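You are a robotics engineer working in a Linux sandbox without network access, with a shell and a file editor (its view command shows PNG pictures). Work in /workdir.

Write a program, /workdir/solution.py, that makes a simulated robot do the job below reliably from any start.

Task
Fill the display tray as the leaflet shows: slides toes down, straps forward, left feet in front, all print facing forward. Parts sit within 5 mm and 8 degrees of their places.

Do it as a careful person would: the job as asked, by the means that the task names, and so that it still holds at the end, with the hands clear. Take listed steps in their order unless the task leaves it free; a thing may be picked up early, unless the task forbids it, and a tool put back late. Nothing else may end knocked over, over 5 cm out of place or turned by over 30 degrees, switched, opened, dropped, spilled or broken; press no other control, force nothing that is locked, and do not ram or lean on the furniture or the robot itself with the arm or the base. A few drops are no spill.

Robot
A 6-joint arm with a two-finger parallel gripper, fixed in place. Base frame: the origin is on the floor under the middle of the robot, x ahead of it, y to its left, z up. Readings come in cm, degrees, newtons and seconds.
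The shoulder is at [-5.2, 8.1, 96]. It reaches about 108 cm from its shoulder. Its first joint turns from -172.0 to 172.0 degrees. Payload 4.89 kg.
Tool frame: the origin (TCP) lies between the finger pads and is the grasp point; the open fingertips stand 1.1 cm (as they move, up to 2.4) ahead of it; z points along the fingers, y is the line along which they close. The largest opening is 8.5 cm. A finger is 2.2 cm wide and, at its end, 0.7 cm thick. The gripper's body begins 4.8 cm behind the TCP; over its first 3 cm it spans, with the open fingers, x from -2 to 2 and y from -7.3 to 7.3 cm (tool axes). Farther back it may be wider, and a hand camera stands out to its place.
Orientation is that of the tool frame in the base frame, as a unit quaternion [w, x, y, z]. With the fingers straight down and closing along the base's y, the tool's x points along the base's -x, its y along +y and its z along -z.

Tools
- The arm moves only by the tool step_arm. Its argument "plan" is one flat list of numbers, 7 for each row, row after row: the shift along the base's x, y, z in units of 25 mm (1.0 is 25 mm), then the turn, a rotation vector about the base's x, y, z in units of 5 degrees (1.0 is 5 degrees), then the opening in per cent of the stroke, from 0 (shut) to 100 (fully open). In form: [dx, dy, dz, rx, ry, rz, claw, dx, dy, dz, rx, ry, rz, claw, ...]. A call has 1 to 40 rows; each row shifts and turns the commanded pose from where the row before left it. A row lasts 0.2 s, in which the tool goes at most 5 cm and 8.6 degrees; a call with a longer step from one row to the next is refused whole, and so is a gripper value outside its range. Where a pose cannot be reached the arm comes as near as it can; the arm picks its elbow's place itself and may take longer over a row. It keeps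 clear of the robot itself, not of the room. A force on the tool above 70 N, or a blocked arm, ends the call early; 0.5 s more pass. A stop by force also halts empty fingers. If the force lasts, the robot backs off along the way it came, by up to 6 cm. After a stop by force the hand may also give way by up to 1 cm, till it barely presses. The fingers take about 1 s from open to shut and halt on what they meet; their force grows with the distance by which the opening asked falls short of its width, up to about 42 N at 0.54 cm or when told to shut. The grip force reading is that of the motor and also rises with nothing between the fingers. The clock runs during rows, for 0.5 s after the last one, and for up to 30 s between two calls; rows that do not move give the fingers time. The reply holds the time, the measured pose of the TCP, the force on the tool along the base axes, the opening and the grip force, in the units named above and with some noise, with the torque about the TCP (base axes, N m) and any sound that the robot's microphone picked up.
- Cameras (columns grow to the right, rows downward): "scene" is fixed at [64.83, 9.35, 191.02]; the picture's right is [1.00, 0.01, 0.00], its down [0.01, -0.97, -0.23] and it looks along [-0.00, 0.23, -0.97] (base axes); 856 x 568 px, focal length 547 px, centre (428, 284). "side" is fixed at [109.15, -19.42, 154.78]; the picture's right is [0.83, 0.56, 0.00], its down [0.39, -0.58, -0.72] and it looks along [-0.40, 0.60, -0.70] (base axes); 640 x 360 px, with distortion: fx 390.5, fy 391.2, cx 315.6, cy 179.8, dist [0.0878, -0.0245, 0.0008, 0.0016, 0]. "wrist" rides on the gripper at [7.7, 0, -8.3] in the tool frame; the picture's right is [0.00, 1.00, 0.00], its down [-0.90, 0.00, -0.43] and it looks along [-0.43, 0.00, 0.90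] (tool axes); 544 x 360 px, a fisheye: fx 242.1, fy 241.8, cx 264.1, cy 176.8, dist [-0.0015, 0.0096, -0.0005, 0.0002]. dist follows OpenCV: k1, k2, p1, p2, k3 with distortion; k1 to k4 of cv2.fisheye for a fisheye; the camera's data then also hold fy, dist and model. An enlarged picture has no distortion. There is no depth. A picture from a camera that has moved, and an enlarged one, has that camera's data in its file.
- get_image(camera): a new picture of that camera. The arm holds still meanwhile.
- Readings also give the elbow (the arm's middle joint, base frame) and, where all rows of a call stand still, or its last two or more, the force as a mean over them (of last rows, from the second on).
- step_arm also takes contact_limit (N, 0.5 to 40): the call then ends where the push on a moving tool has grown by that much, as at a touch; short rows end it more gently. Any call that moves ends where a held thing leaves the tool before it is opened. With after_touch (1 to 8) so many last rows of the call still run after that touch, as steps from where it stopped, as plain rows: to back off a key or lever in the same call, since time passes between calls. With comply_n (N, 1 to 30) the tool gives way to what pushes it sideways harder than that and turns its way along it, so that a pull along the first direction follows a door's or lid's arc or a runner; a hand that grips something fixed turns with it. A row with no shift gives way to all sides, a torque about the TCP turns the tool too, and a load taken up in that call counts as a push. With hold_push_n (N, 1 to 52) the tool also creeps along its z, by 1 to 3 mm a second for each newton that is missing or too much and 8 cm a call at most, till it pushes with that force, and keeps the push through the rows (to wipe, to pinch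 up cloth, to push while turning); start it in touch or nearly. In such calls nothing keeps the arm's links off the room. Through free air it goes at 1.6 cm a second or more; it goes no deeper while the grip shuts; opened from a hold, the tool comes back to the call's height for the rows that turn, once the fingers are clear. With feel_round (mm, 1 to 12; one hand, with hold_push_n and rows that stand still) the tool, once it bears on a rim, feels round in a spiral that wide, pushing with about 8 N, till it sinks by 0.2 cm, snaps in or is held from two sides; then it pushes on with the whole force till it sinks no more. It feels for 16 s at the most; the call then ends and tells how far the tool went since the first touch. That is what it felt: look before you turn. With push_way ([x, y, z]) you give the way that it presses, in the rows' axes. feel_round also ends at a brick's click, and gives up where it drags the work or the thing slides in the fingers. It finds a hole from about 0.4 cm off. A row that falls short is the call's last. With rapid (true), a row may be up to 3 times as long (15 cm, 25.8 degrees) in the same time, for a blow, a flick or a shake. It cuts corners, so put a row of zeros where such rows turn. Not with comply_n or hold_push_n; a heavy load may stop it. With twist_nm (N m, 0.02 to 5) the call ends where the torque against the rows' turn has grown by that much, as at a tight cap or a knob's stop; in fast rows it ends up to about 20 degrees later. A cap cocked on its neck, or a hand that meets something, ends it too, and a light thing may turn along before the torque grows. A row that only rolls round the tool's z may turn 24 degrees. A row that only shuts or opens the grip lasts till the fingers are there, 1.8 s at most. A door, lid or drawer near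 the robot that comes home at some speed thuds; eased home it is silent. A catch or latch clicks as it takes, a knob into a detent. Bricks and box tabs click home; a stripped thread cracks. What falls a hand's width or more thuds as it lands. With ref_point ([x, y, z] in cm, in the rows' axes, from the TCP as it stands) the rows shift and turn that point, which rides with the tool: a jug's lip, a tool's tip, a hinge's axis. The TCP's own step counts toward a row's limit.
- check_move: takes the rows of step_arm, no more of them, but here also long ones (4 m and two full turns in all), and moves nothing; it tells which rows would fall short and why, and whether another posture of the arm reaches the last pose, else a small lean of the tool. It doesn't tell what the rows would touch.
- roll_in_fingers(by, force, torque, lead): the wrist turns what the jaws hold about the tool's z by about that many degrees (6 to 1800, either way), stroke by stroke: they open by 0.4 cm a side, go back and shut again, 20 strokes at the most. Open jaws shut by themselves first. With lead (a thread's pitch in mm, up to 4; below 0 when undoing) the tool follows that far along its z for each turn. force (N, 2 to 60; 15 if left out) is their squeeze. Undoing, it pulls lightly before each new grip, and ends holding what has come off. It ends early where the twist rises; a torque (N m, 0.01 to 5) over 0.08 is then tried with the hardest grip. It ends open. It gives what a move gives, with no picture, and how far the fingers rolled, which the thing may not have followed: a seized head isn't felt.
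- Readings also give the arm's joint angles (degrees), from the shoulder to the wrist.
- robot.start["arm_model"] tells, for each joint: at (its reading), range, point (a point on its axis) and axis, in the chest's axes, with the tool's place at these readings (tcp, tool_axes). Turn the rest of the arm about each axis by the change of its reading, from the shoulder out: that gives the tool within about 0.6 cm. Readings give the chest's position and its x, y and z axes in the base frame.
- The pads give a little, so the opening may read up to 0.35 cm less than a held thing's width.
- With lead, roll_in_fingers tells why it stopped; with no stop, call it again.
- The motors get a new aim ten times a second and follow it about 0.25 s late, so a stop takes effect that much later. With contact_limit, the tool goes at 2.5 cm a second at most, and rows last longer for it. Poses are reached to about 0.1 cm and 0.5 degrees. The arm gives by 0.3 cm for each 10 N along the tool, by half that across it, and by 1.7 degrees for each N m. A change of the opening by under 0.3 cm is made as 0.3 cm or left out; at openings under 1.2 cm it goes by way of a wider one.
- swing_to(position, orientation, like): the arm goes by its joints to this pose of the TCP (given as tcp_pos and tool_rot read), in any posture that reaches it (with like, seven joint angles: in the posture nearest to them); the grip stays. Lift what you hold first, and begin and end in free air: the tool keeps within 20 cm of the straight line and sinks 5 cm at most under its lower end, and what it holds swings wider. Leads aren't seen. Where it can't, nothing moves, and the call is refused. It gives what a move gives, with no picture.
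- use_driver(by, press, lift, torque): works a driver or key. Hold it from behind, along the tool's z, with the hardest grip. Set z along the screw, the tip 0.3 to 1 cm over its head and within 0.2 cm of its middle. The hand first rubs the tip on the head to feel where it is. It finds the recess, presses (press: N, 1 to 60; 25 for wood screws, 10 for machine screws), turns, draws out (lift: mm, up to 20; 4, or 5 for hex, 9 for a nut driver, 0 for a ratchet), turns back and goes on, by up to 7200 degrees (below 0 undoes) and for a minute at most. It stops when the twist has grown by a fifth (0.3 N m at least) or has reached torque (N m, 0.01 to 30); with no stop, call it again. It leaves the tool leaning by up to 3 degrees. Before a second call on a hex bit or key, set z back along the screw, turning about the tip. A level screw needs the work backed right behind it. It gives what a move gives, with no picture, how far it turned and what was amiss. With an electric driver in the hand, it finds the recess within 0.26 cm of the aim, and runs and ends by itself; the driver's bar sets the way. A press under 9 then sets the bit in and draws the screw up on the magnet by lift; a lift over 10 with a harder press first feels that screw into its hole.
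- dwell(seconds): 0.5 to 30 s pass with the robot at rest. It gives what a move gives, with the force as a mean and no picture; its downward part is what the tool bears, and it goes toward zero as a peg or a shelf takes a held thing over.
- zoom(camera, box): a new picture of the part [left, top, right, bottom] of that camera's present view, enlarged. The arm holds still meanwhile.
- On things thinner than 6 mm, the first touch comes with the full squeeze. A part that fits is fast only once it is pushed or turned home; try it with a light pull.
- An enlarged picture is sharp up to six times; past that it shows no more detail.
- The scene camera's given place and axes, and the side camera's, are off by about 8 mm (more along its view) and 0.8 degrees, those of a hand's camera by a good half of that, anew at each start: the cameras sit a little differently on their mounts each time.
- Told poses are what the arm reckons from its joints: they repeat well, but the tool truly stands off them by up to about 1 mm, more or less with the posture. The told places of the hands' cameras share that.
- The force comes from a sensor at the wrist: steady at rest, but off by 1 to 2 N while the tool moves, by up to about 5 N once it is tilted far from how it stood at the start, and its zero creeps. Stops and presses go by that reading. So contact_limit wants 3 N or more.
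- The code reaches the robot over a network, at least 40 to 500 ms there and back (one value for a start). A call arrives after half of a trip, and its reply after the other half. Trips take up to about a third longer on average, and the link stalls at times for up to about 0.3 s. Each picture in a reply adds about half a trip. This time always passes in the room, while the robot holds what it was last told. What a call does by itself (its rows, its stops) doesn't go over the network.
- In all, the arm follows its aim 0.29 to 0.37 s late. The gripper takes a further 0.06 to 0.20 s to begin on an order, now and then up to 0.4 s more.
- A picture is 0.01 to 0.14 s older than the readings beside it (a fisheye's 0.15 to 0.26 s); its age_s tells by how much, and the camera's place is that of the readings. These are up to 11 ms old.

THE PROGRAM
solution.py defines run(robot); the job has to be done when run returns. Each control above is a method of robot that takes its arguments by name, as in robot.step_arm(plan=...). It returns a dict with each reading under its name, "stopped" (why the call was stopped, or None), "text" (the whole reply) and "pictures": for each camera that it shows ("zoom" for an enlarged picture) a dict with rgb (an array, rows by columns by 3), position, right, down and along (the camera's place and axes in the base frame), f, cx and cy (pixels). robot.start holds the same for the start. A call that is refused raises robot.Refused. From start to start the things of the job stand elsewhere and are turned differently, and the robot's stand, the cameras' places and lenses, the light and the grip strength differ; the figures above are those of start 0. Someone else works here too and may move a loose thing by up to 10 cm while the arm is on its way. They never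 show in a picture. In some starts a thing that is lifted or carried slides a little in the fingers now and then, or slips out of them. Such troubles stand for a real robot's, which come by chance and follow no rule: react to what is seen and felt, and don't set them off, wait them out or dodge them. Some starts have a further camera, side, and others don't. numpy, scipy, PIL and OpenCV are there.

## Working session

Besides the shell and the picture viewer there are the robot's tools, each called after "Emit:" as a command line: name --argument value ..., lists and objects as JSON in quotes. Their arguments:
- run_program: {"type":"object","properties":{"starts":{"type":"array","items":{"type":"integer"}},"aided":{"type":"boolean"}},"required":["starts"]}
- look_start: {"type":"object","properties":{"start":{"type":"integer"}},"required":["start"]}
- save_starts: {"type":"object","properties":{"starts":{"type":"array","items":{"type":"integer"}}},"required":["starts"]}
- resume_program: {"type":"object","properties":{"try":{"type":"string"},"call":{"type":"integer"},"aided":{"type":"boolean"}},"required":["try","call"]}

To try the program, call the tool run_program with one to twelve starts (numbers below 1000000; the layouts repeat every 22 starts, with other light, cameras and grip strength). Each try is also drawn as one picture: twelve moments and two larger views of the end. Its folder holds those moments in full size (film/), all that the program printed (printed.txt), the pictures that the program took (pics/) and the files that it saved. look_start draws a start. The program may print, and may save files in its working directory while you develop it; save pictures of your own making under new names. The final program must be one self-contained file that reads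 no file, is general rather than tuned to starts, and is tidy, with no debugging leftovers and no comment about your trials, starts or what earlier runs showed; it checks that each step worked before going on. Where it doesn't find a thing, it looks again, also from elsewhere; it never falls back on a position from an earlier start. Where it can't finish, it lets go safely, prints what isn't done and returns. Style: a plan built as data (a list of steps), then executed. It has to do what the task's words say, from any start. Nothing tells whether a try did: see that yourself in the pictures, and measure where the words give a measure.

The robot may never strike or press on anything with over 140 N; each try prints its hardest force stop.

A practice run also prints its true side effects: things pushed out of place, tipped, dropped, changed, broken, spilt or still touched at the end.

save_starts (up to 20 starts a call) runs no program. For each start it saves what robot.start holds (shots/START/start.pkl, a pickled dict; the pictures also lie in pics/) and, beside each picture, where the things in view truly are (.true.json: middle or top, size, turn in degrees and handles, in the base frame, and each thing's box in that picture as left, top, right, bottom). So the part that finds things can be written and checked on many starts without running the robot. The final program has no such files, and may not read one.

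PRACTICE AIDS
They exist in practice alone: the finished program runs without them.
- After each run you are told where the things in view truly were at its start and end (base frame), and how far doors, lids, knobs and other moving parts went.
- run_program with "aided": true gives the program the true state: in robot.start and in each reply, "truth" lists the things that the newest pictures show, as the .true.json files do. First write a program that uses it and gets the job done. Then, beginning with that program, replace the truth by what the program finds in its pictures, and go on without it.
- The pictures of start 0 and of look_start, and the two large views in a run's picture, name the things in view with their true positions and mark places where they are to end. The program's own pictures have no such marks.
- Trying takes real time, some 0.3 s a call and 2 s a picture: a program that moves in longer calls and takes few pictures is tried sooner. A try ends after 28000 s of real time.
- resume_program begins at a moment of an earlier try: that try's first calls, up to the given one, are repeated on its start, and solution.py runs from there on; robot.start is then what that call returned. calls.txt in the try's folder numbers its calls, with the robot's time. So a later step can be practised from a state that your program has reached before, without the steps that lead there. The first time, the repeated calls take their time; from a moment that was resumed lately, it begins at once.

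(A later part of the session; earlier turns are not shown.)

```bash
cd /workdir && cat src/f_slides.py src/c_things.py
```

```text
# -------------------------------------------------------------------------------------- the slides

def side_hold(y, tilt, roll, flip, gap, width):
    """Tilted toward the toe and rolled to one side, with the fingers' corners just over the table."""
    axes = turn(Y, roll) @ turn(X, tilt) @ DOWN @ turn(Z, 90 + flip)
    tips = [corners((-1.1, -g / 2 - 0.7, fingertip(g)), (1.1, g / 2 + 0.7, fingertip(g))) for g in (gap, 0.6 * width)]
    pose = axes @ shift(z=-fingertip(0.6 * width))
    return Hold(shift(0, y, 0.3 - apply(pose, np.vstack(tips))[:, 2].min()) @ pose, gap, width)


HEEL_HOLDS = [side_hold(-4.6, tilt, 0, 0, 6.0, 4.3) for tilt in (45, 52, 40)]
CARRY_HOLDS = [side_hold(1.0, tilt, roll, flip, 7.4, 5.55) for roll in (0, 20, -20)
               for tilt in (0, 15, -15, 30, -30, 40, -40) for flip in (0, 180)]


class Slide(Part):
    """A slide is stood up by its heel. Where the hand can't get at the heel, it is first laid elsewhere."""

    stages = ([(16, -0.35), (4, -0.35), (1.8, 0.1), (-0.1, 0.1)],)
    ends, checks = (-1, 1.6), ((0, 5), (50, 40))
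    tolerance = (0.6, 0.7, 0.6, 8, 8, 8)
    mending, footprint = HEEL_HOLDS[0], (7, 16.5)

    def __init__(self, cell, name, colour, foot):
        seat = shift(COLUMNS[colour], SOLE_Y[foot], FLOOR + 7.45) @ turn(X, -90) @ turn(Y, 180)
        super().__init__(cell, name, seat, ((-2.3, -7.45, 0), (2.3, -1.3, 2)),
                         ((-2.9, -1.3, 0), (2.9, 4.1, 4.8)), ((-2.8, 4.1, 0), (2.8, 7.45, 2.4)))
        self.colour, self.foot, self.appearance = colour, foot, slide_appearance(colour, foot)
        self.cues = self.loose_cues = slide_cues(colour, foot)
        self.spot = None                         # where it is to be laid

    def candidates(self, views):
        found = scan(views, slide_pattern(self.colour), at(self.tray.pose), 60, np.arange(0, 180, 6), 0.4, 3)
        return [pose for score, pose in found if score > 0.5]

    def examine(self, pose):
        """Look at the slide of this colour that lies there, and read which foot it is."""
        view = self.cell.look_down(at(pose) + 2 * Z, 25, 12)
        (score, pose), = scan([view], slide_pattern(self.colour), at(pose), 4, np.arange(0, 180, 5), 0.3)
        pose, _ = max((fit([view], self.cues, pose @ turn(Z, k), ON_TABLE) for k in (0, 180)), key=lambda item: item[1])
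        match = read_foot(view, pose)
        slide = self.cell.parts[f"{self.colour} {max(match, key=match.get)} slide"]
        if score < 0.6 or match[slide.foot] < 0.55:
            return False
        slide.locate(fit([view], slide.cues, pose, ON_TABLE, (0.3, 0.2, 0.12))[0])
        return slide is self

    def room(self, hold, pose):
        return min(self.cell.room(shift(z=z) @ pose @ hold.pose, hold.gap, self) for z in (0, 2.5, 5))

    def ranked(self, holds, pose, least):
        """The holds for which the hand has room, best first."""
        rooms = [min(self.room(hold, pose), 1.2) - 0.01 * k for k, hold in enumerate(holds)]
        return [holds[k] for k in np.argsort(rooms)[::-1] if rooms[k] > least]

    def ease(self):
        if self.pose is None:
            return -99
        return 2 if self.ranked(HEEL_HOLDS, self.pose, 0.5) else min(1, max(self.room(h, self.pose) for h in CARRY_HOLDS))

    def suits(self, spot, holds):
        return any(all(self.room(hold, spot @ turn(Z, swing)) > 1.2 for swing in (-5, 5)) for hold in holds)

    def choose_hold(self):
        """The hold, and the spot to lay the slide on if it can't go to the tray with that hold."""
        for hold in self.ranked(HEEL_HOLDS, self.pose, 0.5):
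            return hold, None
        bare = self.cell.bare_spots(self)
        for least, next_holds in product((0.3, -0.3), (HEEL_HOLDS[:1], CARRY_HOLDS[:2])):
            suits = cache(lambda k: self.suits(bare[k], next_holds))
            for hold, k in product(self.ranked(CARRY_HOLDS, self.pose, least), range(len(bare))):
                if suits(k) and self.room(hold, bare[k]) > 0.8:
                    return hold, bare[k]
        self.astray = True
        raise Trouble("the hand has no room to take it")

    def take(self):
        self.find()
        cell, (hold, self.spot) = self.cell, self.choose_hold()
        cell.travel(drawn_in(shift(z=6) @ self.pose @ hold.pose), hold.gap)
        pose, share = fit([cell.snap(at(self.pose), 12)], self.cues, self.pose, (0.5, 0.5, 0, 0, 0, 3))
        if share < 0.25 or norm(at(pose) - at(self.pose)) > 0.7:
            raise Trouble("it has moved")
        if cell.lower(self.pose @ hold.pose, limit=6) > 0.5:
            self.astray = True
            raise Trouble("the fingers met something over it")
        self.seize(hold, self.spot is None)
        cell.rise(6)
        self.sight()

    def sight(self, radius=12):
        """Measure how the slide, squeezed as it is, lies in the fingers. Returns the view."""
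        view = self.cell.snap(apply(self.pose, (0, 1 + radius - 12, 2)), radius)
        squeeze = self.grip @ np.diag([1, self.cell.arm.width / self.hold.width, 1, 1]) @ self.local
        parts = [apply(squeeze, part) for part in SLIDE_PARTS[self.foot]]
        local, share = fit([view], lambda eye: [(self.colour, outline(parts, eye))], self.local,
                           (0.2, 0.6, 0.05, 4, 1, 2), held=True)
        self.local = local if share > 0.5 else self.local
        return view

    def align(self):
        if not self.tray.track(self.sight(20)):
            raise Trouble("the tray has moved")

    def set_down(self):
        spot, self.spot = self.spot, None
        self.lay(self.rest() if spot is None else spot)

    def lies_well(self):
        return self.pose[2, 2] > 0.97 and at(self.pose)[2] < TABLE + 0.6 and bool(self.ease() > -0.3)

    @cached_property
    def holds(self):
        """Across the heel, the middle and the toe, and across the heel's thickness, from all round."""
        places = [(shift(0, y, 1) @ turn(Y, roll), gap, width, abs(y) / 25 + abs(roll) / 100)
                  for y, gap, width in ((-4.6, 6.0, 4.3), (1.0, 7.4, 5.55), (5.2, 7.2, 5.4)) for roll in (0, 20, -20)]
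        places += [(shift(0, -4.8, 1) @ turn(Y, 90), 4.0, 1.9, 0.3)]
        holds = []
        for (place, gap, width, cost), tilt, flip in product(places, range(0, 360, 15), (0, 180)):
            pose = place @ turn(X, tilt) @ DOWN @ turn(Z, 90 + flip) @ shift(z=0.9 - fingertip(width))
            if self.leaves_room(pose, gap) and self.laid(pose):
                holds.append(Hold(pose, gap, width, cost + self.laid(pose)[0][0] / 12))
        return holds

    def measure(self, views):
        middle = apply(self.seat, (0, 0, 2.36))[:2]

        def cues(eye):
            marks = outline(SLIDE_PARTS[self.foot], eye)
            points, eye = apply(self.seat, marks[:, :3]), apply(self.seat, eye)
            at_rim = points + (eye - points) * np.maximum(RIM - points[:, 2:], 0) / (eye[2] - points[:, 2:])
            return [(self.colour, marks[np.all(abs(at_rim[:, :2] - middle) < (3.1, 2.55), axis=1)])]
        return fit(views, cues, self.target, (0.4, 0.3, 0.4, 4, 4, 4))


# --------------------------------------------------------------------------------------- things

TABLE = 74.0
ON_TABLE = (3, 3, 0, 0, 0, 15)                   # spread of a pose that only slides and turns

# The tray's origin lies on the table under its middle, with x to the right and y to the rear.
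TRAY_X, TRAY_Y, WALL, RIM, BACK_RIM, FLOOR = 13.75, 6.1, 0.3, 10.1, 11.3, 0.4
TRAY_PARTS = [corners((-TRAY_X, -TRAY_Y, 0), (TRAY_X, TRAY_Y, RIM)),
              corners((WALL - TRAY_X, TRAY_Y - WALL, 0), (TRAY_X - WALL, TRAY_Y, BACK_RIM))]
TRAY_WALLS = [((-TRAY_X, y0, 0), (TRAY_X, y1, z)) for y0, y1, z in
              ((-TRAY_Y, TRAY_Y, FLOOR), (-TRAY_Y, WALL - TRAY_Y, RIM), (5.1, 5.4, RIM), (TRAY_Y - WALL, TRAY_Y, BACK_RIM))]
TRAY_WALLS += [((x, -TRAY_Y, 0), (x + WALL, TRAY_Y, RIM)) for x in (-TRAY_X, TRAY_X - WALL)]
TRAY_RIM = np.vstack(
    [strip(np.array([-13, y, z]), np.array([13, y, z]), Y) for y, z in ((-5.95, RIM), (5.25, RIM), (5.95, BACK_RIM))]
    + [strip(np.array([x, -5.6, RIM]), np.array([x, 4.9, RIM]), X, step=0.25) for x in (-13.6, 13.6)])
TRAY_PATTERN = [("blue", z, -13.5, 13.5, -5.9, 5.9, 0.3) for z in (1, RIM)]
TRAY_PATTERN += [("blue", z, -13.5, 13.5, -6.1, -5.8, 0.15) for z in (1, RIM - 0.5)]
TRAY_PATTERN += [("blue", RIM, *side, 0.1) for side in ((-13.7, -13.4, -6, 6), (13.4, 13.7, -6, 6))]
TRAY_PATTERN += [("blue", BACK_RIM - 0.3, -13.5, 13.5, 5.7, 6.0, 0.1)]
TRAY_PATTERN += [("blue", z, *side, -0.1) for z in (1, RIM) for side in
                 ((-15.5, -14.2, -6, 6), (14.2, 15.5, -6, 6), (-13, 13, -8, -6.6), (-13, 13, 7.2, 8.5))]


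def tray_outline(eye):
    return [("blue", outline(TRAY_PARTS, eye, 0.5))]


def tray_rim(eye):
    return [("rim", TRAY_RIM)]


# A slide's origin lies under its middle, with y toward the toe. Rows of a right sole: y, left and right side.
SOLE = np.array([(-7.43, -0.4, 0.4), (-7.2, -1.1, 1.05), (-6.9, -1.55, 1.5), (-6.5, -1.85, 1.8), (-6, -2.05, 2.0),
                 (-5, -2.2, 2.17), (-3, -2.2, 2.2), (-1.3, -2.33, 2.33), (0, -2.55, 2.5), (2, -2.9, 2.78),
                 (3.5, -2.97, 2.8), (5, -2.9, 2.6), (6, -2.62, 2.22), (6.5, -2.35, 1.9), (7, -1.85, 1.4),
                 (7.28, -1.35, 0.9), (7.45, -0.65, 0.25)])


def slide_parts(foot):
    """The heel, the forefoot and the strap as convex parts."""
    rim = np.vstack([SOLE[:, [2, 0]], SOLE[::-1, [1, 0]]])
    inward = unit(np.roll(rim, -1, 0) - np.roll(rim, 1, 0))[:, ::-1] * (-1, 1)
    spring = 0.055 * np.maximum(rim[:, 1] - 4.3, 0) ** 2
    rings = np.array([np.c_[rim + inset * inward, z + spring] for z, inset in
                      ((0.05, 0.6), (0.45, 0.22), (0.9, 0.02), (1.35, 0), (1.7, 0.13), (1.95, 0.4))])
    arc = np.radians(np.arange(0, 181, 15))
    rise = np.sin(arc) ** 0.8
    strap = np.vstack([np.c_[x + half * np.cos(arc), y + lean * rise, 1.6 + (top - 1.6) * rise] for x, half, y, lean, top in
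                       ((0, 2.38, -1.3, 0.45, 4.72), (-0.08, 2.78, 4.1, -0.35, 3.55))])
    parts = [rings[:, rim[:, 1] <= -3].reshape(-1, 3), rings[:, abs(rim[:, 1] + 2) < 1.1].reshape(-1, 3),
             rings[:, rim[:, 1] > -2].reshape(-1, 3), strap]
    return [part * (1 if foot == "right" else -1, 1, 1) for part in parts]


SLIDE_PARTS = {foot: slide_parts(foot) for foot in ("left", "right")}


def slide_pattern(colour):
    inside = [(-1.8, 1.8, -7, -1.5, 0.45), (-2.4, 2.4, -1.5, 6.5, 0.55)]
    outside = [(-3.6, -2.8, -7, -2), (2.8, 3.6, -7, -2), (-4.4, -3.6, 0, 7), (3.6, 4.4, 0, 7), (-2, 2, -9, -8),
               (-2, 2, 8, 9)]
    return [(colour, 1.7, *patch) for patch in inside] + [(colour, 1.7, *patch, -0.12) for patch in outside]


def slide_cues(colour, foot):
    return lambda eye: [(colour, outline(SLIDE_PARTS[foot], eye))]


def slide_appearance(colour, foot):
    rim = np.vstack([SOLE[[0, 3, 5, 7, 9, 11, 13, 16]][:, [side, 0]] for side in (1, 2)])
    rim = np.c_[rim, np.zeros(len(rim))] * (1 if foot == "right" else -1, 1, 1)
    inside = [0.95 * rim + 0.5 * Z, 0.95 * rim + 1.6 * Z, SLIDE_PARTS[foot][3][2::2] - 0.15 * Z]
    beside = [rim * (1.4, 1.15, 1) + Z, grid([0], [-6, -3, 6.5], [-2, 5]), grid([-3, 3], [1], [-1.5, 5.5])]
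    return Appearance([(colour, np.vstack(inside))], [(colour, np.vstack(beside))])


def read_foot(view, pose):
    """How well the print on a slide's heel matches each of the two words."""
    def sharpened(image):
        return image - cv2.GaussianBlur(image, (0, 0), 4)

    heel = sharpened(view.flattened(view.channel("bright"), pose @ shift(0, -5.8, 1.4), 50, 0.04)[::-1])
    match = {}
    for foot, size in (("left", (56, 16)), ("right", (57, 13))):
        word = cv2.putText(np.zeros((120, 500), np.uint8), foot.upper(), (20, 100), cv2.FONT_HERSHEY_SIMPLEX, 3, 255, 11)
        x, y, w, h = cv2.boundingRect(word)
        word = cv2.resize(word[y:y + h, x:x + w].astype(np.float32), size, interpolation=cv2.INTER_AREA)
        word = -cv2.GaussianBlur(np.pad(word, ((1, 1), (0, 0))), (0, 0), 0.8)[:, 7:-7]
        match[foot] = cv2.matchTemplate(heel[32:70, 18:83], sharpened(word), cv2.TM_CCOEFF_NORMED).max()
    return match


# Cards, clips and the star stand upright: the origin is the middle of the top edge, x runs along it
# and the print faces -y.
LONG, SHORT, HEADER = 13.4, 5.4, 13.3            # half lengths
DIVIDER_HEIGHT, HEADER_HEIGHT, STAND = 9.5, 16.55, 0.5
COLUMN, RACK_PITCH, DIVIDER_Y = 6.8, 3.5, -0.35
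LONG_SLOTS, SHORT_SLOTS = [(x, -0.6, -4.7) for x in (-COLUMN, 0, COLUMN)], [(0, -4.8, -8.9)]


def card_ring(half, height, cut):
    """The corners of a card, in order. Those at the top are cut off."""
    side = np.array([(half - cut, 0, 0), (half, 0, -cut), (half, 0, -height)])
    return np.vstack([side, side[::-1] * (-1, 1, 1)])


def card_appearance(ring, slots, front=None):
    """Slots are rows of x and the heights of their two ends."""
    half, _, bottom = ring[2]
    marks = [edge(a, b, Y, 2.2 + half / 12) for a, b in zip(ring, np.roll(ring, -1, 0)) if norm(b - a) > 1]
    marks += [edge((x, 0, a), (x, 0, b), Y, 1.5) for x, a, b in slots]
    plain = [("plain", grid(half * np.array([-0.88, -0.63, -0.25, 0.25, 0.63, 0.88]), [0],
                            bottom * np.array([0.12, 0.37, 0.63, 0.88])))]
    return Appearance(front or plain, plain, np.vstack(marks))


def card_cues(ring, slots):
    """All the edges of a card that lies in the open."""
    body = np.vstack([ring - 0.15 * Y, ring + 0.15 * Y])
    marks = [strip(np.array([x, 0, a]), np.array([x, 0, b]), X, 0.34, 0.25) for x, a, b in slots]
    return lambda eye: [("hues", np.vstack([outline([body], eye, 0.4), *marks]))]


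def card_ends(half, eye, top, bottom):
    """Marks along the upright edges of a card, between two heights."""
    marks = outline([corners((-half, -0.15, bottom), (half, 0.15, top))], eye, 0.15)
    return marks[(marks[:, 2] > bottom + 0.01) & (abs(marks[:, 0]) > half - 0.01)]


def divider_cues(half, depth=7.0):
    top = strip(-X * (half - 0.2), X * (half - 0.2), Y)

    def cues(eye):
        marks = [card_ends(half, eye, 0, -depth)]
        if half == LONG and abs(eye[1]) > 6:
            marks += [strip(np.array([x, 0, -1.0]), np.array([x, 0, -3.5]), X, 0.34, 0.3) for x in (-COLUMN, 0, COLUMN)]
        return [("bright", top), ("hues", np.vstack(marks))]
    return cues


def divider_pattern(half, rows=(0,)):
    height, share = STAND + DIVIDER_HEIGHT, 1 / len(rows)
    patches = [(-half, half, -0.1, 0.1, 1), (-half, half, -0.7, -0.4, -0.5), (-half, half, 0.4, 0.7, -0.5),
               (-half - 2, -half - 0.4, -0.1, 0.1, -0.15), (half + 0.4, half + 2, -0.1, 0.1, -0.15)]
    return [("line", height, x0, x1, y + y0, y + y1, weight * share) for y in rows for x0, x1, y0, y1, weight in patches]


HEADER_PATTERN = [("red", 14.2, -6, 6, -0.3, 0.3, 1.2), ("blue", 5.5, -12.5, 12.5, -0.3, 0.3, 0.2),
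                  ("blue", 7.2, -12.5, 12.5, -0.3, 0.3, 0.3)]
HEADER_PATTERN += [("grey", z, -12.5, 12.5, -0.2, 0.2, 0.2) for z in (9.9, 12.3, 16.3)]
HEADER_PATTERN += [(name, z, x - 0.5, x + 0.5, -0.3, 0.3, weight) for side in (-1, 1) for name, z, x, weight in
                   (("blue", 7.2, side * 12.4, 0.1), ("blue", 7.2, side * 14, -0.1), ("red", 14.2, side * 8.3, -0.3))]


def wave(height, swing, crest, period):
    x = np.arange(-12.8, 13, 0.4)
    points = np.c_[x, np.full_like(x, -0.15), height + swing * np.cos(2 * np.pi * (x - crest) / period)]
    way = unit(np.gradient(points, axis=0))
    return np.c_[points, way, np.cross(way, Y)]


HEADER_FRONT = [("grey", grid([-11.5, -9, 9, 11.5], [0], [-1.4, -4, -6.8])),
                ("blue", grid([-12, -7, -2.3, 2.3, 7, 12], [0], [-11, -15.2]))]
HEADER_TOP = strip(-X * 11.8, X * 11.8, Y)
HEADER_WAVES = np.vstack([wave(-8.15, 0.4, 2.2, 8.87), wave(-9.7, 0.3, 5.0, 6.65)])
HEADER_LOGO = np.vstack([edge((-6.6, -0.15, -1.9), (-6.6, -0.15, -4), -X, 0.15),
                         edge((6.65, -0.15, -2.9), (6.65, -0.15, -4), X, 0.15)])


def header_cues(eye):
    sides = card_ends(HEADER, eye, -1.3, -10.5)
    cues = [("hues", np.vstack([HEADER_TOP, sides[sides[:, 2] < -1.4]]))]
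    return cues + ([("hues", HEADER_WAVES), ("red", HEADER_LOGO)] if eye[1] < -4 else [])


# The origin of a clip, and of the star, is the top of the block that joins its legs.
CLIP_HALF, CLIP_BLOCK, CLIP_ON_RAIL, RAIL_PITCH, STAR_MIDDLE, STAR_RADIUS = 1.8, 0.4, 4.6, 5.5, 1.85, 2.25


def clip_body(half):
    return np.array([(x, y, z) for x in (-half, half) for y, z in ((-0.35, 0), (0.35, 0), (0.35, -2.2), (-0.35, -3))])


STAR_PARTS = [clip_body(1.0)] + [
    np.array([(r * np.sin(np.radians(a)), y, STAR_MIDDLE + r * np.cos(np.radians(a))) for y in (-0.15, 0.15)
              for r, a in ((0, 0), (1.75, k - 18), (STAR_RADIUS, k), (1.75, k + 18))]) for k in range(0, 360, 36)]


def clip_parts(colour):
    return STAR_PARTS if colour == "red" else [clip_body(CLIP_HALF)]


def clip_cues(colour):
    return lambda eye: [(colour, outline(clip_parts(colour), eye, 0.12))]


def clip_appearance(colour):
    body, *rays = clip_parts(colour)
    inside, beside = ([body.mean(0) + share * (body - body.mean(0)) for share in shares] for shares in
                      ((0.9, 0.5), ((1.5, 1, 0.6), (1.5, 1, 1.5))))
    if rays:
        ring = np.array([ray[2] for ray in rays]) * (1, 0, 1) - STAR_MIDDLE * Z
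        inside.append(0.8 * ring + STAR_MIDDLE * Z)
        beside = [beside[0], 1.3 * ring[ring[:, 2] > -1] + STAR_MIDDLE * Z]
    return Appearance([(colour, np.vstack(inside))], [(colour, np.vstack(beside))])


def clip_pattern(colour, top):
    half = 1.0 if colour == "red" else CLIP_HALF
    pattern = [(top - 0.3, 0.2 - half, half - 0.2, -0.2, 0.2, 0.5), (top - 2.4, 0.2 - half, half - 0.2, -0.4, -0.2, 0.5),
               (top - 4, -half, half, -0.9, -0.4, -0.3)]
    pattern += [(top - 1.5, x - 0.5, x + 0.5, -0.3, 0.1, -0.25) for x in (-half - 0.9, half + 0.9)]
    if colour == "red":
        pattern += [(top + 3.0, -1, 1, -0.1, 0.1, 0.3), (top + 0.8, -1.5, 1.5, -0.1, 0.1, 0.3)]
    pattern += [(top + (4.6 if colour == "red" else 0), -half, half, 0.9, 1.8, -0.3)]
    return [(colour, *patch) for patch in pattern]


CLIP_FACE = np.vstack([edge((-1.7, -0.35, -3), (1.7, -0.35, -3), -Z, 0.12)]
                      + [edge((side * CLIP_HALF, -0.35, -0.7), (side * CLIP_HALF, -0.35, -2.9), side * X, 0.12)
                         for side in (-1, 1)])

# The leaflet leans back from the middle of its lower edge.
LEAFLET_BOUNDS = [((-22.5, 0.55 * z - 0.5, 0), (22.5, 24, z + 4)) for z in range(0, 25, 4)]
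LEAFLET_PATTERN = [("wood", 0, -21, 21, -2.5, -0.5, 1), ("grey", 0, -21, 21, 0.5, 2.5, 1), ("wood", 9, -20, 20, 4, 6, -1),
                   ("grey", 0, -30, -22.5, 0.5, 2.5, -0.7), ("grey", 0, -21, -17, 0.5, 2.5, 0.4),
                   ("blue", 9, -20, 20, 4, 12, 2)]

# What the leaflet shows, in the tray's frame.
COLUMNS = {"pink": -1.5 * COLUMN, "green": -0.5 * COLUMN, "orange": 0.5 * COLUMN, "purple": 1.5 * COLUMN}
SHORT_SIDES = {"left": -1, "middle": 0, "right": 1}
SOLE_Y = {"right": 4.85, "left": -0.75}          # where the soles stand: right feet behind, left feet in front
SLOT_Y, SLOT_FLOOR, STAR_X = 5.6, 5.6, 10.1
```

```bash
cd /workdir && cat src/b_vision.py; cat dev/hunt2.py
```

```text
# --------------------------------------------------------------------------------------- vision

# Limits of sqrt(red) - sqrt(green) and of sqrt(blue) - sqrt(green), with the wood as white balance.
COLOURS = {
    "blue": [(-9, -0.4, 0.6, 9)], "pink": [(1.3, 4.0, -0.6, 1.05)], "green": [(-9, -0.2, -9, -1.1)],
    "orange": [(2.15, 4.4, -9, -1.8), (0.6, 4.4, -9, -2.85)], "purple": [(0.25, 2.1, 1.05, 9)],
    "red": [(3.7, 12, -2.3, 1.0)], "wood": [(0.65, 2.35, -2.9, -0.95)], "grey": [(-0.45, 0.95, -1.2, 0.45)],
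}
WOOD_TINT = np.array([0.27, 0.0, -0.40])         # log of red, green and blue over green


@dataclass
class Camera:
    """What is learnt about a camera: the error of its mount, and its white balance."""
    error: np.ndarray = field(default_factory=lambda: np.zeros(6))
    gain: np.ndarray = field(default_factory=lambda: np.ones(3, np.float32))

    def balance(self, views):
        pixels = np.log(np.vstack([view.rgb[::3, ::3].reshape(-1, 3) for view in views]) + 4)
        tint = pixels - pixels[:, [1]]
        wood = tint[np.all(abs(tint - WOOD_TINT) < (0.2, 1, 0.22), axis=1)]
        if len(wood) > 500:
            self.gain = np.exp(WOOD_TINT - np.median(wood, axis=0)).astype(np.float32)


class View:
    """An undistorted picture with its camera's pose. A picture from the hand also has the tool's."""

    def __init__(self, picture, camera, tool=None, gap=None):
        self.rgb = cv2.GaussianBlur(picture["rgb"].astype(np.float32), (0, 0), 0.7)
        self.focal, self.centre = picture["f"], np.array([picture["cx"], picture["cy"]]) - 0.5
        axes = Rotation.from_matrix(np.array([picture[k] for k in ("right", "down", "along")]).T).as_matrix()
        self.told = frame(picture["position"] if tool is None else apply(tool, CAMERA), axes)
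        self.camera, self.tool, self._channels = camera, tool, {}
        self.free = np.ones(self.rgb.shape[:2], np.uint8)
        if tool is not None:
            self._mask_hand(gap)

    @property
    def pose(self):
        return self.told @ nudge(self.camera.error)

    def pixels(self, local):
        """Where points, given in the camera's frame, lie in the picture."""
        return self.focal * local[..., :2] / np.maximum(local[..., 2:], 0.5) + self.centre

    def _mask_hand(self, gap):
        tip, pad = fingertip(gap), gap / 2
        finger = [corners((-1.1, pad, tip - 3.8), (1.1, pad + 0.9, tip)),
                  np.vstack([corners((-1.4, pad + 0.2, tip - 3.2), (1.4, pad + 1.7, tip - 3.2)),
                             corners((-2, min(pad, 1), -6), (2, 6.6, -6))])]
        for part in finger + [part * (1, -1, 1) for part in finger] + [corners((-3, -4.5, -8), (3, 4.5, -4.4))]:
            shape = self.pixels(apply(inv(self.pose) @ self.tool, part))
            cv2.fillConvexPoly(self.free, cv2.convexHull(np.round(shape).astype(np.int32)), 0)

    def channel(self, name):
        """A picture of one quality: how well a colour is met, brightness, thin bright lines or all hues."""
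        if name not in self._channels:
            root = np.sqrt(self.rgb * self.camera.gain)
            red, green, blue = np.moveaxis(root, 2, 0)
            if name in COLOURS:
                a, b = red - green, blue - green
                inside = [np.min([a - a0, a1 - a, b - b0, b1 - b], axis=0) for a0, a1, b0, b1 in COLOURS[name]]
                image = np.clip(0.5 + np.max(inside, axis=0) / 0.7, 0, 1)
            elif name == "bright":
                image = root.mean(2) / 1.5
            elif name == "rim":
                image = np.maximum(blue - 0.7 * red, 1.5) / 1.2
            elif name == "line":
                size = 2 * int(0.5 * self.focal / (at(self.pose)[2] - TABLE - 8)) + 3
                hill = cv2.morphologyEx(self.channel("bright"), cv2.MORPH_TOPHAT, np.ones((size, size)))
                image = np.tanh(2.5 * hill) * self.channel("wood")
            elif name == "plain":
                lines = self.line_distances.min(0)
                image = self.channel("wood") * np.clip(lines / 6, 0, 1)
            else:
                image = np.dstack([root.mean(2) / 1.5, (red - green) / 1.5, (blue - green) / 1.5])
            self._channels[name] = np.ascontiguousarray(image, np.float32)
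        return self._channels[name]

    @cached_property
    def line_distances(self):
        """For each of eight directions, the pixels' distance from the nearest straight edge that runs that way."""
        bright, _, blue = np.moveaxis(self.channel("hues"), 2, 0)
        finder = cv2.createLineSegmentDetector(cv2.LSD_REFINE_NONE, 0.7, 0.6, 1.1)
        found = [finder.detect(np.clip(image, 0, 255).astype(np.uint8))[0] for image in (24 * bright, 150 + 50 * blue)]
        sheets = np.ones((8, *bright.shape), np.uint8)
        for start, end in (line.reshape(2, 2) for lines in found if lines is not None for line in lines):
            if norm(end - start) > 12:
                for k in (-0.5, 0.5):
                    cv2.line(sheets[round(bearing(end - start) / 22.5 + k) % 8], *np.int32(np.round([start, end])), 0)
        return np.array([cv2.distanceTransform(sheet, cv2.DIST_L2, 3) for sheet in sheets])

    def sample(self, name, points):
        """The channel at points of the room; NaN where they are out of sight."""
        where = self.pixels(apply(inv(self.pose), points))[:, ::-1].T
        values = map_coordinates(self.channel(name), where, order=1)
        return np.where(map_coordinates(self.free, where, order=0) > 0, values, np.nan)

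    def flattened(self, image, plane, half, step):
        """The image laid onto a plane, as a square map round the plane's origin, with rows along y."""
        local = inv(self.pose) @ plane @ shift(-half * step, -half * step)
        lens = np.array([[self.focal, 0, self.centre[0]], [0, self.focal, self.centre[1]], [0, 0, 1]])
        mapping = lens @ np.c_[local[:3, :2] * step, at(local)]
        size = 2 * half + 1
        flat = cv2.warpPerspective(image, mapping, (size, size), flags=cv2.INTER_LINEAR | cv2.WARP_INVERSE_MAP)
        return flat * (np.add.outer(np.arange(size) * mapping[2, 1], np.arange(size) * mapping[2, 0]) > -mapping[2, 2])


def seen_share(views, name, points):
    """The mean of a channel over the points that the views show; 0 if they show none."""
    values = np.concatenate([view.sample(name, points) for view in views])
    return float(np.nanmean(values)) if np.isfinite(values).any() else 0.0


def plan_view(views, name, plane, half, step):
    """The mean of the views' channel on a plane, and how many of them show each spot."""
    total = sum(view.flattened(view.channel(name) * view.free, plane, half, step) for view in views)
    count = sum(view.flattened(view.free.astype(np.float32), plane, half, step) for view in views)
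    return total / np.maximum(count, 1), count


def scan(views, pattern, centre, radius, yaws, step, count=1):
    """The best (score, pose) on the table for a pattern of level patches.

    A patch is (channel, height, x0, x1, y0, y1, weight), and adds its weighted mean to the score.
    """
    inner = int(radius / step)
    half = inner + int(max(np.hypot(max(map(abs, p[2:4])), max(map(abs, p[4:6]))) for p in pattern) / step) + 2
    maps = {key: plan_view(views, key[0], shift(centre[0], centre[1], TABLE + key[1]), half, step)[0]
            for key in {patch[:2] for patch in pattern}}
    found = []
    for yaw in yaws:
        spin = cv2.getRotationMatrix2D((half, half), float(yaw), 1)
        sums = {key: cv2.integral(cv2.warpAffine(image, spin, image.shape), sdepth=cv2.CV_32F)
                for key, image in maps.items()}
        score = np.zeros((2 * inner + 1,) * 2, np.float32)
        for patch in pattern:
            x0, x1, y0, y1 = (half - inner + round(v / step) + k for v, k in zip(patch[2:6], (0, 1, 0, 1)))
            a, b, c, d = (sums[patch[:2]][y:y + len(score), x:x + len(score)] for y in (y0, y1) for x in (x0, x1))
            score += (d - b - c + a) * (patch[6] / ((x1 - x0) * (y1 - y0)))
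        for _ in range(count):
            _, best, _, spot = cv2.minMaxLoc(score)
            offset = (np.array(spot) - inner) * step
            found.append((best, shift(centre[0], centre[1], TABLE) @ turn(Z, yaw) @ shift(*offset)))
            cv2.circle(score, spot, int(3 / step), -9, -1)
    kept = []
    for best, pose in sorted(found, key=lambda item: -item[0]):
        if all(norm(at(pose) - at(other)) > 3 for _, other in kept):
            kept.append((best, pose))
    return kept[:count]


def edge(start, end, out, step=0.4):
    """Marks along a straight edge: rows of a point, the edge's way and the way out of the thing."""
    start, end = np.array(start, float), np.array(end, float)
    count = max(2, round(norm(end - start) / step))
    points = start + (np.arange(count)[:, None] + 0.5) / count * (end - start)
    return np.c_[points, np.tile(np.r_[unit(end - start), out], (count, 1))]


def strip(start, end, across, width=0.3, step=0.4):
    """Marks along both sides of a narrow face."""
    return np.vstack([edge(start + side * across * width / 2, end + side * across * width / 2, side * across, step)
                      for side in (-1, 1)])


def outline(parts, eye, step=0.3):
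    """Marks along the outline of a union of convex parts, as seen from eye."""
    ahead = unit(np.vstack(parts).mean(0) - eye)
    first = unit(np.cross(ahead, np.eye(3)[np.argmin(abs(ahead))]))
    axes = np.c_[first, np.cross(ahead, first), ahead]

    def flat(points):
        local = (points - eye) @ axes
        return local[:, :2] / np.maximum(local[:, 2:], 0.5)

    rings = [part[cv2.convexHull(flat(part).astype(np.float32), returnPoints=False)[:, 0]] for part in parts]
    marks = []
    for ring in rings:
        sides = np.roll(ring, -1, 0) - ring
        ends = np.cumsum(norm(np.cross(sides, unit(ring - eye)), axis=1))
        starts, along = np.r_[0, ends[:-1]], np.arange(step / 2, ends[-1], step)
        k = np.searchsorted(ends, along)
        points = ring[k] + sides[k] * ((along - starts[k]) / (ends[k] - starts[k]))[:, None]
        out = unit(np.cross(sides[k], points - eye))
        probes, clear = flat(points + 0.05 * out), np.ones(len(k), bool)
        for other in rings:
            shape = flat(other)
            way, offset = np.roll(shape, -1, 0) - shape, probes[:, None] - shape
            clear &= np.any(way[:, 0] * offset[..., 1] - way[:, 1] * offset[..., 0] < 0, axis=1)
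        marks.append(np.c_[points, unit(sides[k]), out][clear])
    return np.vstack(marks)


def free_share(eye, points, boxes):
    """How far along the way from eye to each point the first box is met; 1 where none is."""
    share = np.ones(len(points))
    for pose, low, high in boxes:
        start, end = apply(inv(pose), eye), apply(inv(pose), points)
        times = (np.array([low, high])[:, None] - start) / (end - start + 1e-9)
        enter, leave = np.maximum(times.min(0).max(1), 0), times.max(0).min(1)
        share = np.where(enter < leave, np.minimum(share, enter), share)
    return share


def unhidden(cues, boxes):
    """The cues without the marks that lie behind boxes, which are given in the same frame."""
    return lambda eye: [(name, marks[free_share(eye, marks[:, :3], boxes) == 1]) for name, marks in cues(eye)]


def find_edges(view, name, local, marks, reach):
    """Look across each mark for a drop of the channel (for "hues": any change) within reach.

    Returns, for the marks in sight, their points, the edges' pixels, the normals, the pixels per cm
    and whether an edge was found.
    """
    points = apply(local, marks[:, :3])
    spot = view.pixels(points)
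    way = unit(view.pixels(points + 0.02 * marks[:, 3:6] @ local[:3, :3].T) - spot)
    normal = way[:, ::-1] * (-1, 1)
    outer = view.pixels(points + 0.02 * marks[:, 6:9] @ local[:3, :3].T) - spot
    normal *= np.where(np.sum(outer * normal, axis=1, keepdims=True) < 0, -1, 1)
    shown = (points[:, 2] > 3) & (map_coordinates(view.free, spot[:, ::-1].T, order=0) > 0)
    points, spot, way, normal = points[shown], spot[shown], way[shown], normal[shown]
    scale = view.focal / points[:, 2]
    if not len(points):
        return marks[shown, :3], spot, normal, scale, scale > 0
    ticks = np.arange(-12, 13)
    pitch = np.maximum(reach * scale, 2.5) / 9
    lines = (spot[:, None] + (pitch[:, None] * ticks)[..., None] * normal[:, None]).astype(np.float32)
    profile = sum(cv2.remap(view.channel(name), lines + np.float32(k * way[:, None]), None, cv2.INTER_LINEAR,
                            borderMode=cv2.BORDER_REPLICATE) for k in (-2, -1, 0, 1, 2)) / 5
    drop = profile[:, :-4] - profile[:, 4:]
    drop = norm(drop, axis=2) if drop.ndim == 3 else drop
    peak = (drop[:, 1:-1] >= drop[:, :-2]) & (drop[:, 1:-1] > drop[:, 2:])
    k = np.argmax(np.sqrt(np.maximum(drop[:, 1:-1], 0)) * peak * np.exp(-0.5 * (ticks[3:-3] / 8) ** 2), axis=1)
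    before, top, after = (drop[np.arange(len(k)), k + j] for j in range(3))
    offset = ticks[3:-3][k] + np.clip(0.5 * (before - after) / np.minimum(before - 2 * top + after, -1e-6), -1, 1)
    found = peak[np.arange(len(k)), k] & (top > 0.1)
    return marks[shown, :3], spot + (offset * pitch)[:, None] * normal, normal, scale, found


def adjust(views, cues, placing, spread, reaches):
    """Vary numbers, from 0 and within their spread, till a model's edges lie on those in the views.

    placing(numbers, view) gives the model's pose in the camera's frame, and cues(eye) its pairs of
    channel and marks. Returns the numbers, and the share of the marks that then lie on an edge.
    """
    spread = np.array(spread, float)
    numbers, loose = np.zeros(len(spread)), np.flatnonzero(spread)
    for reach in reaches:
        groups = []
        for view in views:
            local = placing(numbers, view)
            rows = [find_edges(view, name, local, marks, reach) for name, marks in cues(at(inv(local)))]
            groups.append([np.concatenate(column) for column in zip(*rows)])
        scale, found = (np.concatenate([group[k] for group in groups]) for k in (3, 4))

        def misses(values):
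            return np.concatenate([np.sum((view.pixels(apply(placing(values, view), points)) - edges) * normal, axis=1)
                                   for view, (points, edges, normal, _, _) in zip(views, groups)])

        miss = misses(numbers)
        slope = np.array([(misses(numbers + 1e-3 * np.eye(len(spread))[k]) - miss) / 1e-3 for k in loose]).T
        width, change = np.maximum(0.45 * reach * scale, 1.0), np.zeros(len(loose))
        for _ in range(4):
            weight = found / (1 + ((miss + slope @ change) / width) ** 2) ** 2 / (2 * width) ** 2
            stiffness = slope.T @ (slope * weight[:, None]) + np.diag(spread[loose] ** -2)
            change = -np.linalg.solve(stiffness, slope.T @ (weight * miss) + numbers[loose] / spread[loose] ** 2)
        numbers[loose] += change
    close = found & (abs(miss + slope @ change) < np.maximum(0.08 * scale, 1.0))
    return numbers, close.sum() / max(len(close), 30)


def fit(views, cues, pose, spread, reaches=(0.8, 0.5, 0.3, 0.2, 0.12, 0.12), held=False):
    """Refine the pose of a thing, in the room or (held) in the tool's frame. Also gives the share that fits."""
    start = {view: inv(view.pose) @ (view.tool @ pose if held else pose) for view in views}
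    numbers, share = adjust(views, cues, lambda values, view: start[view] @ nudge(values), spread, reaches)
    return pose @ nudge(numbers), share


@dataclass
class Appearance:
    """What a thing looks like, however it lies.

    A patch is a channel and the points that have it. A coloured thing has patches on it and, as others,
    patches beside it. A card has patches on its front, others on its back, and marks along its edges.
    """
    patches: list
    others: list
    marks: np.ndarray = None


class Hunt:
    """Finds a thing that may lie in any pose, by scoring random poses and varying the best ones further."""

    # poses kept, rounds, cm and degrees of change, pixels by which edges may be off
    STAGES = ((2500, 10, 2.0, 16, 11), (800, 25, 1.2, 10, 7), (250, 50, 0.7, 6, 4), (80, 80, 0.35, 3, 2.5))

    def __init__(self, appearance, views, boxes, decoys):
        """Nothing is sought behind the boxes, nor in line with the decoys, which are boxes too."""
        self.appearance, self.views, self.depths = appearance, views, []
        self.body = np.vstack([points for _, points in appearance.patches])
        self.random = np.random.default_rng(0)
        for view in views:
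            rows, columns = view.free.shape
            rays = (grid(range(1, rows, 3), range(1, columns, 3))[:, ::-1] - view.centre) / view.focal
            eye, far = at(view.pose), apply(view.pose, 100 * np.c_[rays, np.ones(len(rays))])
            depth = 100 * free_share(eye, far, boxes) * (free_share(eye, far, decoys) == 1)
            depth = cv2.resize(depth.reshape((rows + 1) // 3, -1), (columns, rows), interpolation=cv2.INTER_NEAREST)
            self.depths.append(np.pad((depth * view.free)[1:-1, 1:-1], 1))

    def evidence(self, view, depth, poses, slack):
        """How much one view speaks for each pose. Hidden points add nothing."""
        local, thing = (inv(view.pose) @ poses).astype(np.float32), self.appearance

        def project(points):
            points = points.astype(np.float32) @ local[:, :3, :3].transpose(0, 2, 1) + local[:, None, :3, 3]
            spot = view.pixels(points)
            column, row = np.moveaxis(np.clip(spot + 0.5, 0, np.array(depth.shape[::-1]) - 1).astype(int), 2, 0)
            return spot, (row, column), points[..., 2] < depth[row, column] + 0.7

        def area(patches, usual):
            return np.hstack([(view.channel(name)[index] - usual) * shown
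                              for name, points in patches for _, index, shown in [project(points)]]).mean(1)

        if thing.marks is None:
            return area(thing.patches, 0.4) - 0.6 * area(thing.others, 0)
        facing = np.sum(local[:, :3, 1] * unit(local[:, :3, 3]), axis=1)
        face = np.where(facing > 0, area(thing.patches, 0.9), area(thing.others, 0.9))
        spot, (row, column), shown = project(thing.marks[:, :3])
        way = project(thing.marks[:, :3] + thing.marks[:, 3:6])[0] - spot
        sheet = np.round(bearing(np.moveaxis(way, 2, 0)) / 22.5).astype(int) % 8
        near = 1 / (1 + (view.line_distances[sheet, row, column] / slack) ** 2)
        edges = np.mean((near - 0.3) * shown * np.minimum(norm(way, axis=2) / 5, 1), axis=1)
        return edges + face * np.minimum(2 * abs(facing), 0.8)

    def score(self, poses, slack=2.5):
        return np.mean([self.evidence(*pair, poses, slack) for pair in zip(self.views, self.depths)], axis=0)

    def varied(self, poses, reach, angle):
        """Each pose shifted and turned about its middle at random, and kept over the table."""
        change = self.random.normal(size=(len(poses), 6)) * self.random.uniform(0.1, 1, (len(poses), 6))
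        poses, middle = poses.copy(), self.body.mean(0)
        places = poses[:, :3, :3] @ middle + poses[:, :3, 3] + reach * change[:, :3]
        poses[:, :3, :3] = poses[:, :3, :3] @ Rotation.from_rotvec(angle * change[:, 3:], degrees=True).as_matrix()
        poses[:, :3, 3] = places - poses[:, :3, :3] @ middle
        poses[:, 2, 3] = np.maximum(poses[:, 2, 3], TABLE - (poses[:, 2, :3] @ self.body.T).min(1))
        return poses

    def best(self, seeds, count):
        """The best poses that differ from each other, starting near the seeds and far round them."""
        seeds = np.array(seeds)[np.arange(15000) % len(seeds)]
        poses = np.vstack([self.varied(seeds, *spread) for spread in ((2, 15), (6, 60), (10, 150), (16, 150))])
        scores = np.hstack([self.score(batch, 12) for batch in np.split(poses, 20)])
        for keep, rounds, reach, angle, slack in self.STAGES:
            poses = poses[np.argsort(-scores)[:keep]]
            scores = self.score(poses, slack)
            for _ in range(rounds):
                trials = self.varied(poses, reach, angle)
                gains = self.score(trials, slack) - scores
                poses[gains > 0], scores = trials[gains > 0], scores + np.maximum(gains, 0)
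        found = []
        for pose in poses[np.argsort(-scores)]:
            if all(abs(apply(pose, self.body) - apply(other, self.body)).max() > 2 for other in found):
                found.append(pose)
        return found[:count]
exec(open('/workdir/dev/drops.py').read().split("if __name__=='__main__':\n    ims")[0])
class FakeRobot:
    start=dict(tool_rot=[0,0,1,0],tcp_pos=[19,41,108],width=8.5,wrist_force=[0,0,0],stopped=None)
def job_at(run,st,n):
    S=pickle.load(open(f'/workdir/runs/{run:03d}_start{st}/state_{n:04d}.pkl','rb')); j=Job(FakeRobot())
    for t,(b,l) in zip(j.things,S['things']): t.base=None if b is None else j.arm if b==-1 else j.things[b]; t.local=l
    return j
def model(part):
    n=part.name
    if 'slide' in n: return slide_appearance(part.colour,part.foot),part.cues
    if 'clip' in n or 'star' in n: return clip_appearance(part.colour),part.cues
    ring=card_ring(part.half,part.height,1.3 if 'header' in n else 0); slots=LONG_SLOTS if 'long' in n else SHORT_SLOTS if 'short' in n else []
    return card_appearance(ring,slots,HEADER_FRONT if 'header' in n else None),card_cues(ring,slots)
def one(a):
    run,i,pat=a; st,e,view,D=list(drops(run,pat))[i]; j=job_at(run,st,e['n']); part=j.parts[e['name']]
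    views=[view(k) for k in e['views']]
    tt=[t for v in views for t in v.m['truth'] if 'tray' in t['name']]
    if tt and norm(np.array(tt[0]['centre'][:2])-at(j.tray.pose)[:2])>.5: j.tray.locate(tpose(tt[0]))
    t=time.time(); app,cues=model(part); mid=(part.bounds.max((0,1))+part.bounds.min((0,1)))/2
    col=getattr(part,'colour',None)
    dec=[b for o in j.parts.values() if o is not part and col and getattr(o,'colour',None)==col and o.local is not None for b in o.boxes()]
    H=Hunt(app,views,j.obstacles(part),dec)
    low=apply(e['pose'],part.points(3))[:,2].min()-TABLE; R=H.best([shift(z=-k*low)@e['pose'] for k in (0.3,0.6,0.9,1.2)],3); t1=time.time()-t
    turns=[turn(a,k) for a,k in ((X,0),(X,180),(Y,180),(Z,180),(Y,90),(Y,-90))]
    F=[]
    for p in [R[0]@about(mid,T) for T in turns]+R[1:]:
        bx=[(inv(p)@b[0],b[1],b[2]) for b in j.obstacles(part) if distance_to(apply(p,mid)[None],[b])[0]<25]
        q,sh=fit(views,unhidden(cues,bx),p,(1,1,1,8,8,8)); F.append((sh,H.score(q[None])[0],q))
    b=max(range(len(F)),key=lambda k:F[k][0]+F[k][1]); P=F[b][2]; c=apply(P,mid)
    key=e['name'].replace(' slide','-foot').replace(' clip',' size').split()[-2:]
    tr=[t for v in views for t in v.m['truth'] if all(k in t['name'] for k in key)]
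    tr=min(tr,key=lambda t:norm(t['centre']-c)) if tr else None
    txt=f"{i} {st} {e['name'][:12]} b{b} sh {np.array([f[0] for f in F])} sc {np.array([f[1] for f in F])} err {tr and (c-tr['centre']).round(1)} tilt {np.degrees(np.arccos(P[2,2])):.0f}/{tr and tr['tilt']} t {t1:.0f} {time.time()-t:.0f}".replace('0.','.')
    im=show(views[1 if 'long' in e['name'] or 'head' in e['name'] else 2],[(cues,P)],0.7 if 'long' in e['name'] or 'head' in e['name'] else 2.5 if 'clip' in e['name'] or 'star' in e['name'] else 1.1,260); cv2.putText(im,str(i),(5,16),0,0.55,(0,255,255),2)
    return txt,im
if __name__=='__main__':
    from multiprocessing import Pool
    cv2.setNumThreads(1)
    run,pat=int(sys.argv[1]),sys.argv[2]; idx=[int(a) for a in sys.argv[3:]] or range(len(list(drops(run,pat))))
    with Pool(os.cpu_count()) as P: out=P.map(one,[(run,i,pat) for i in idx],1)
    print('\n'.join(t for t,_ in out)); mont([im for _,im in out],'/workdir/v/a.png',6)
```

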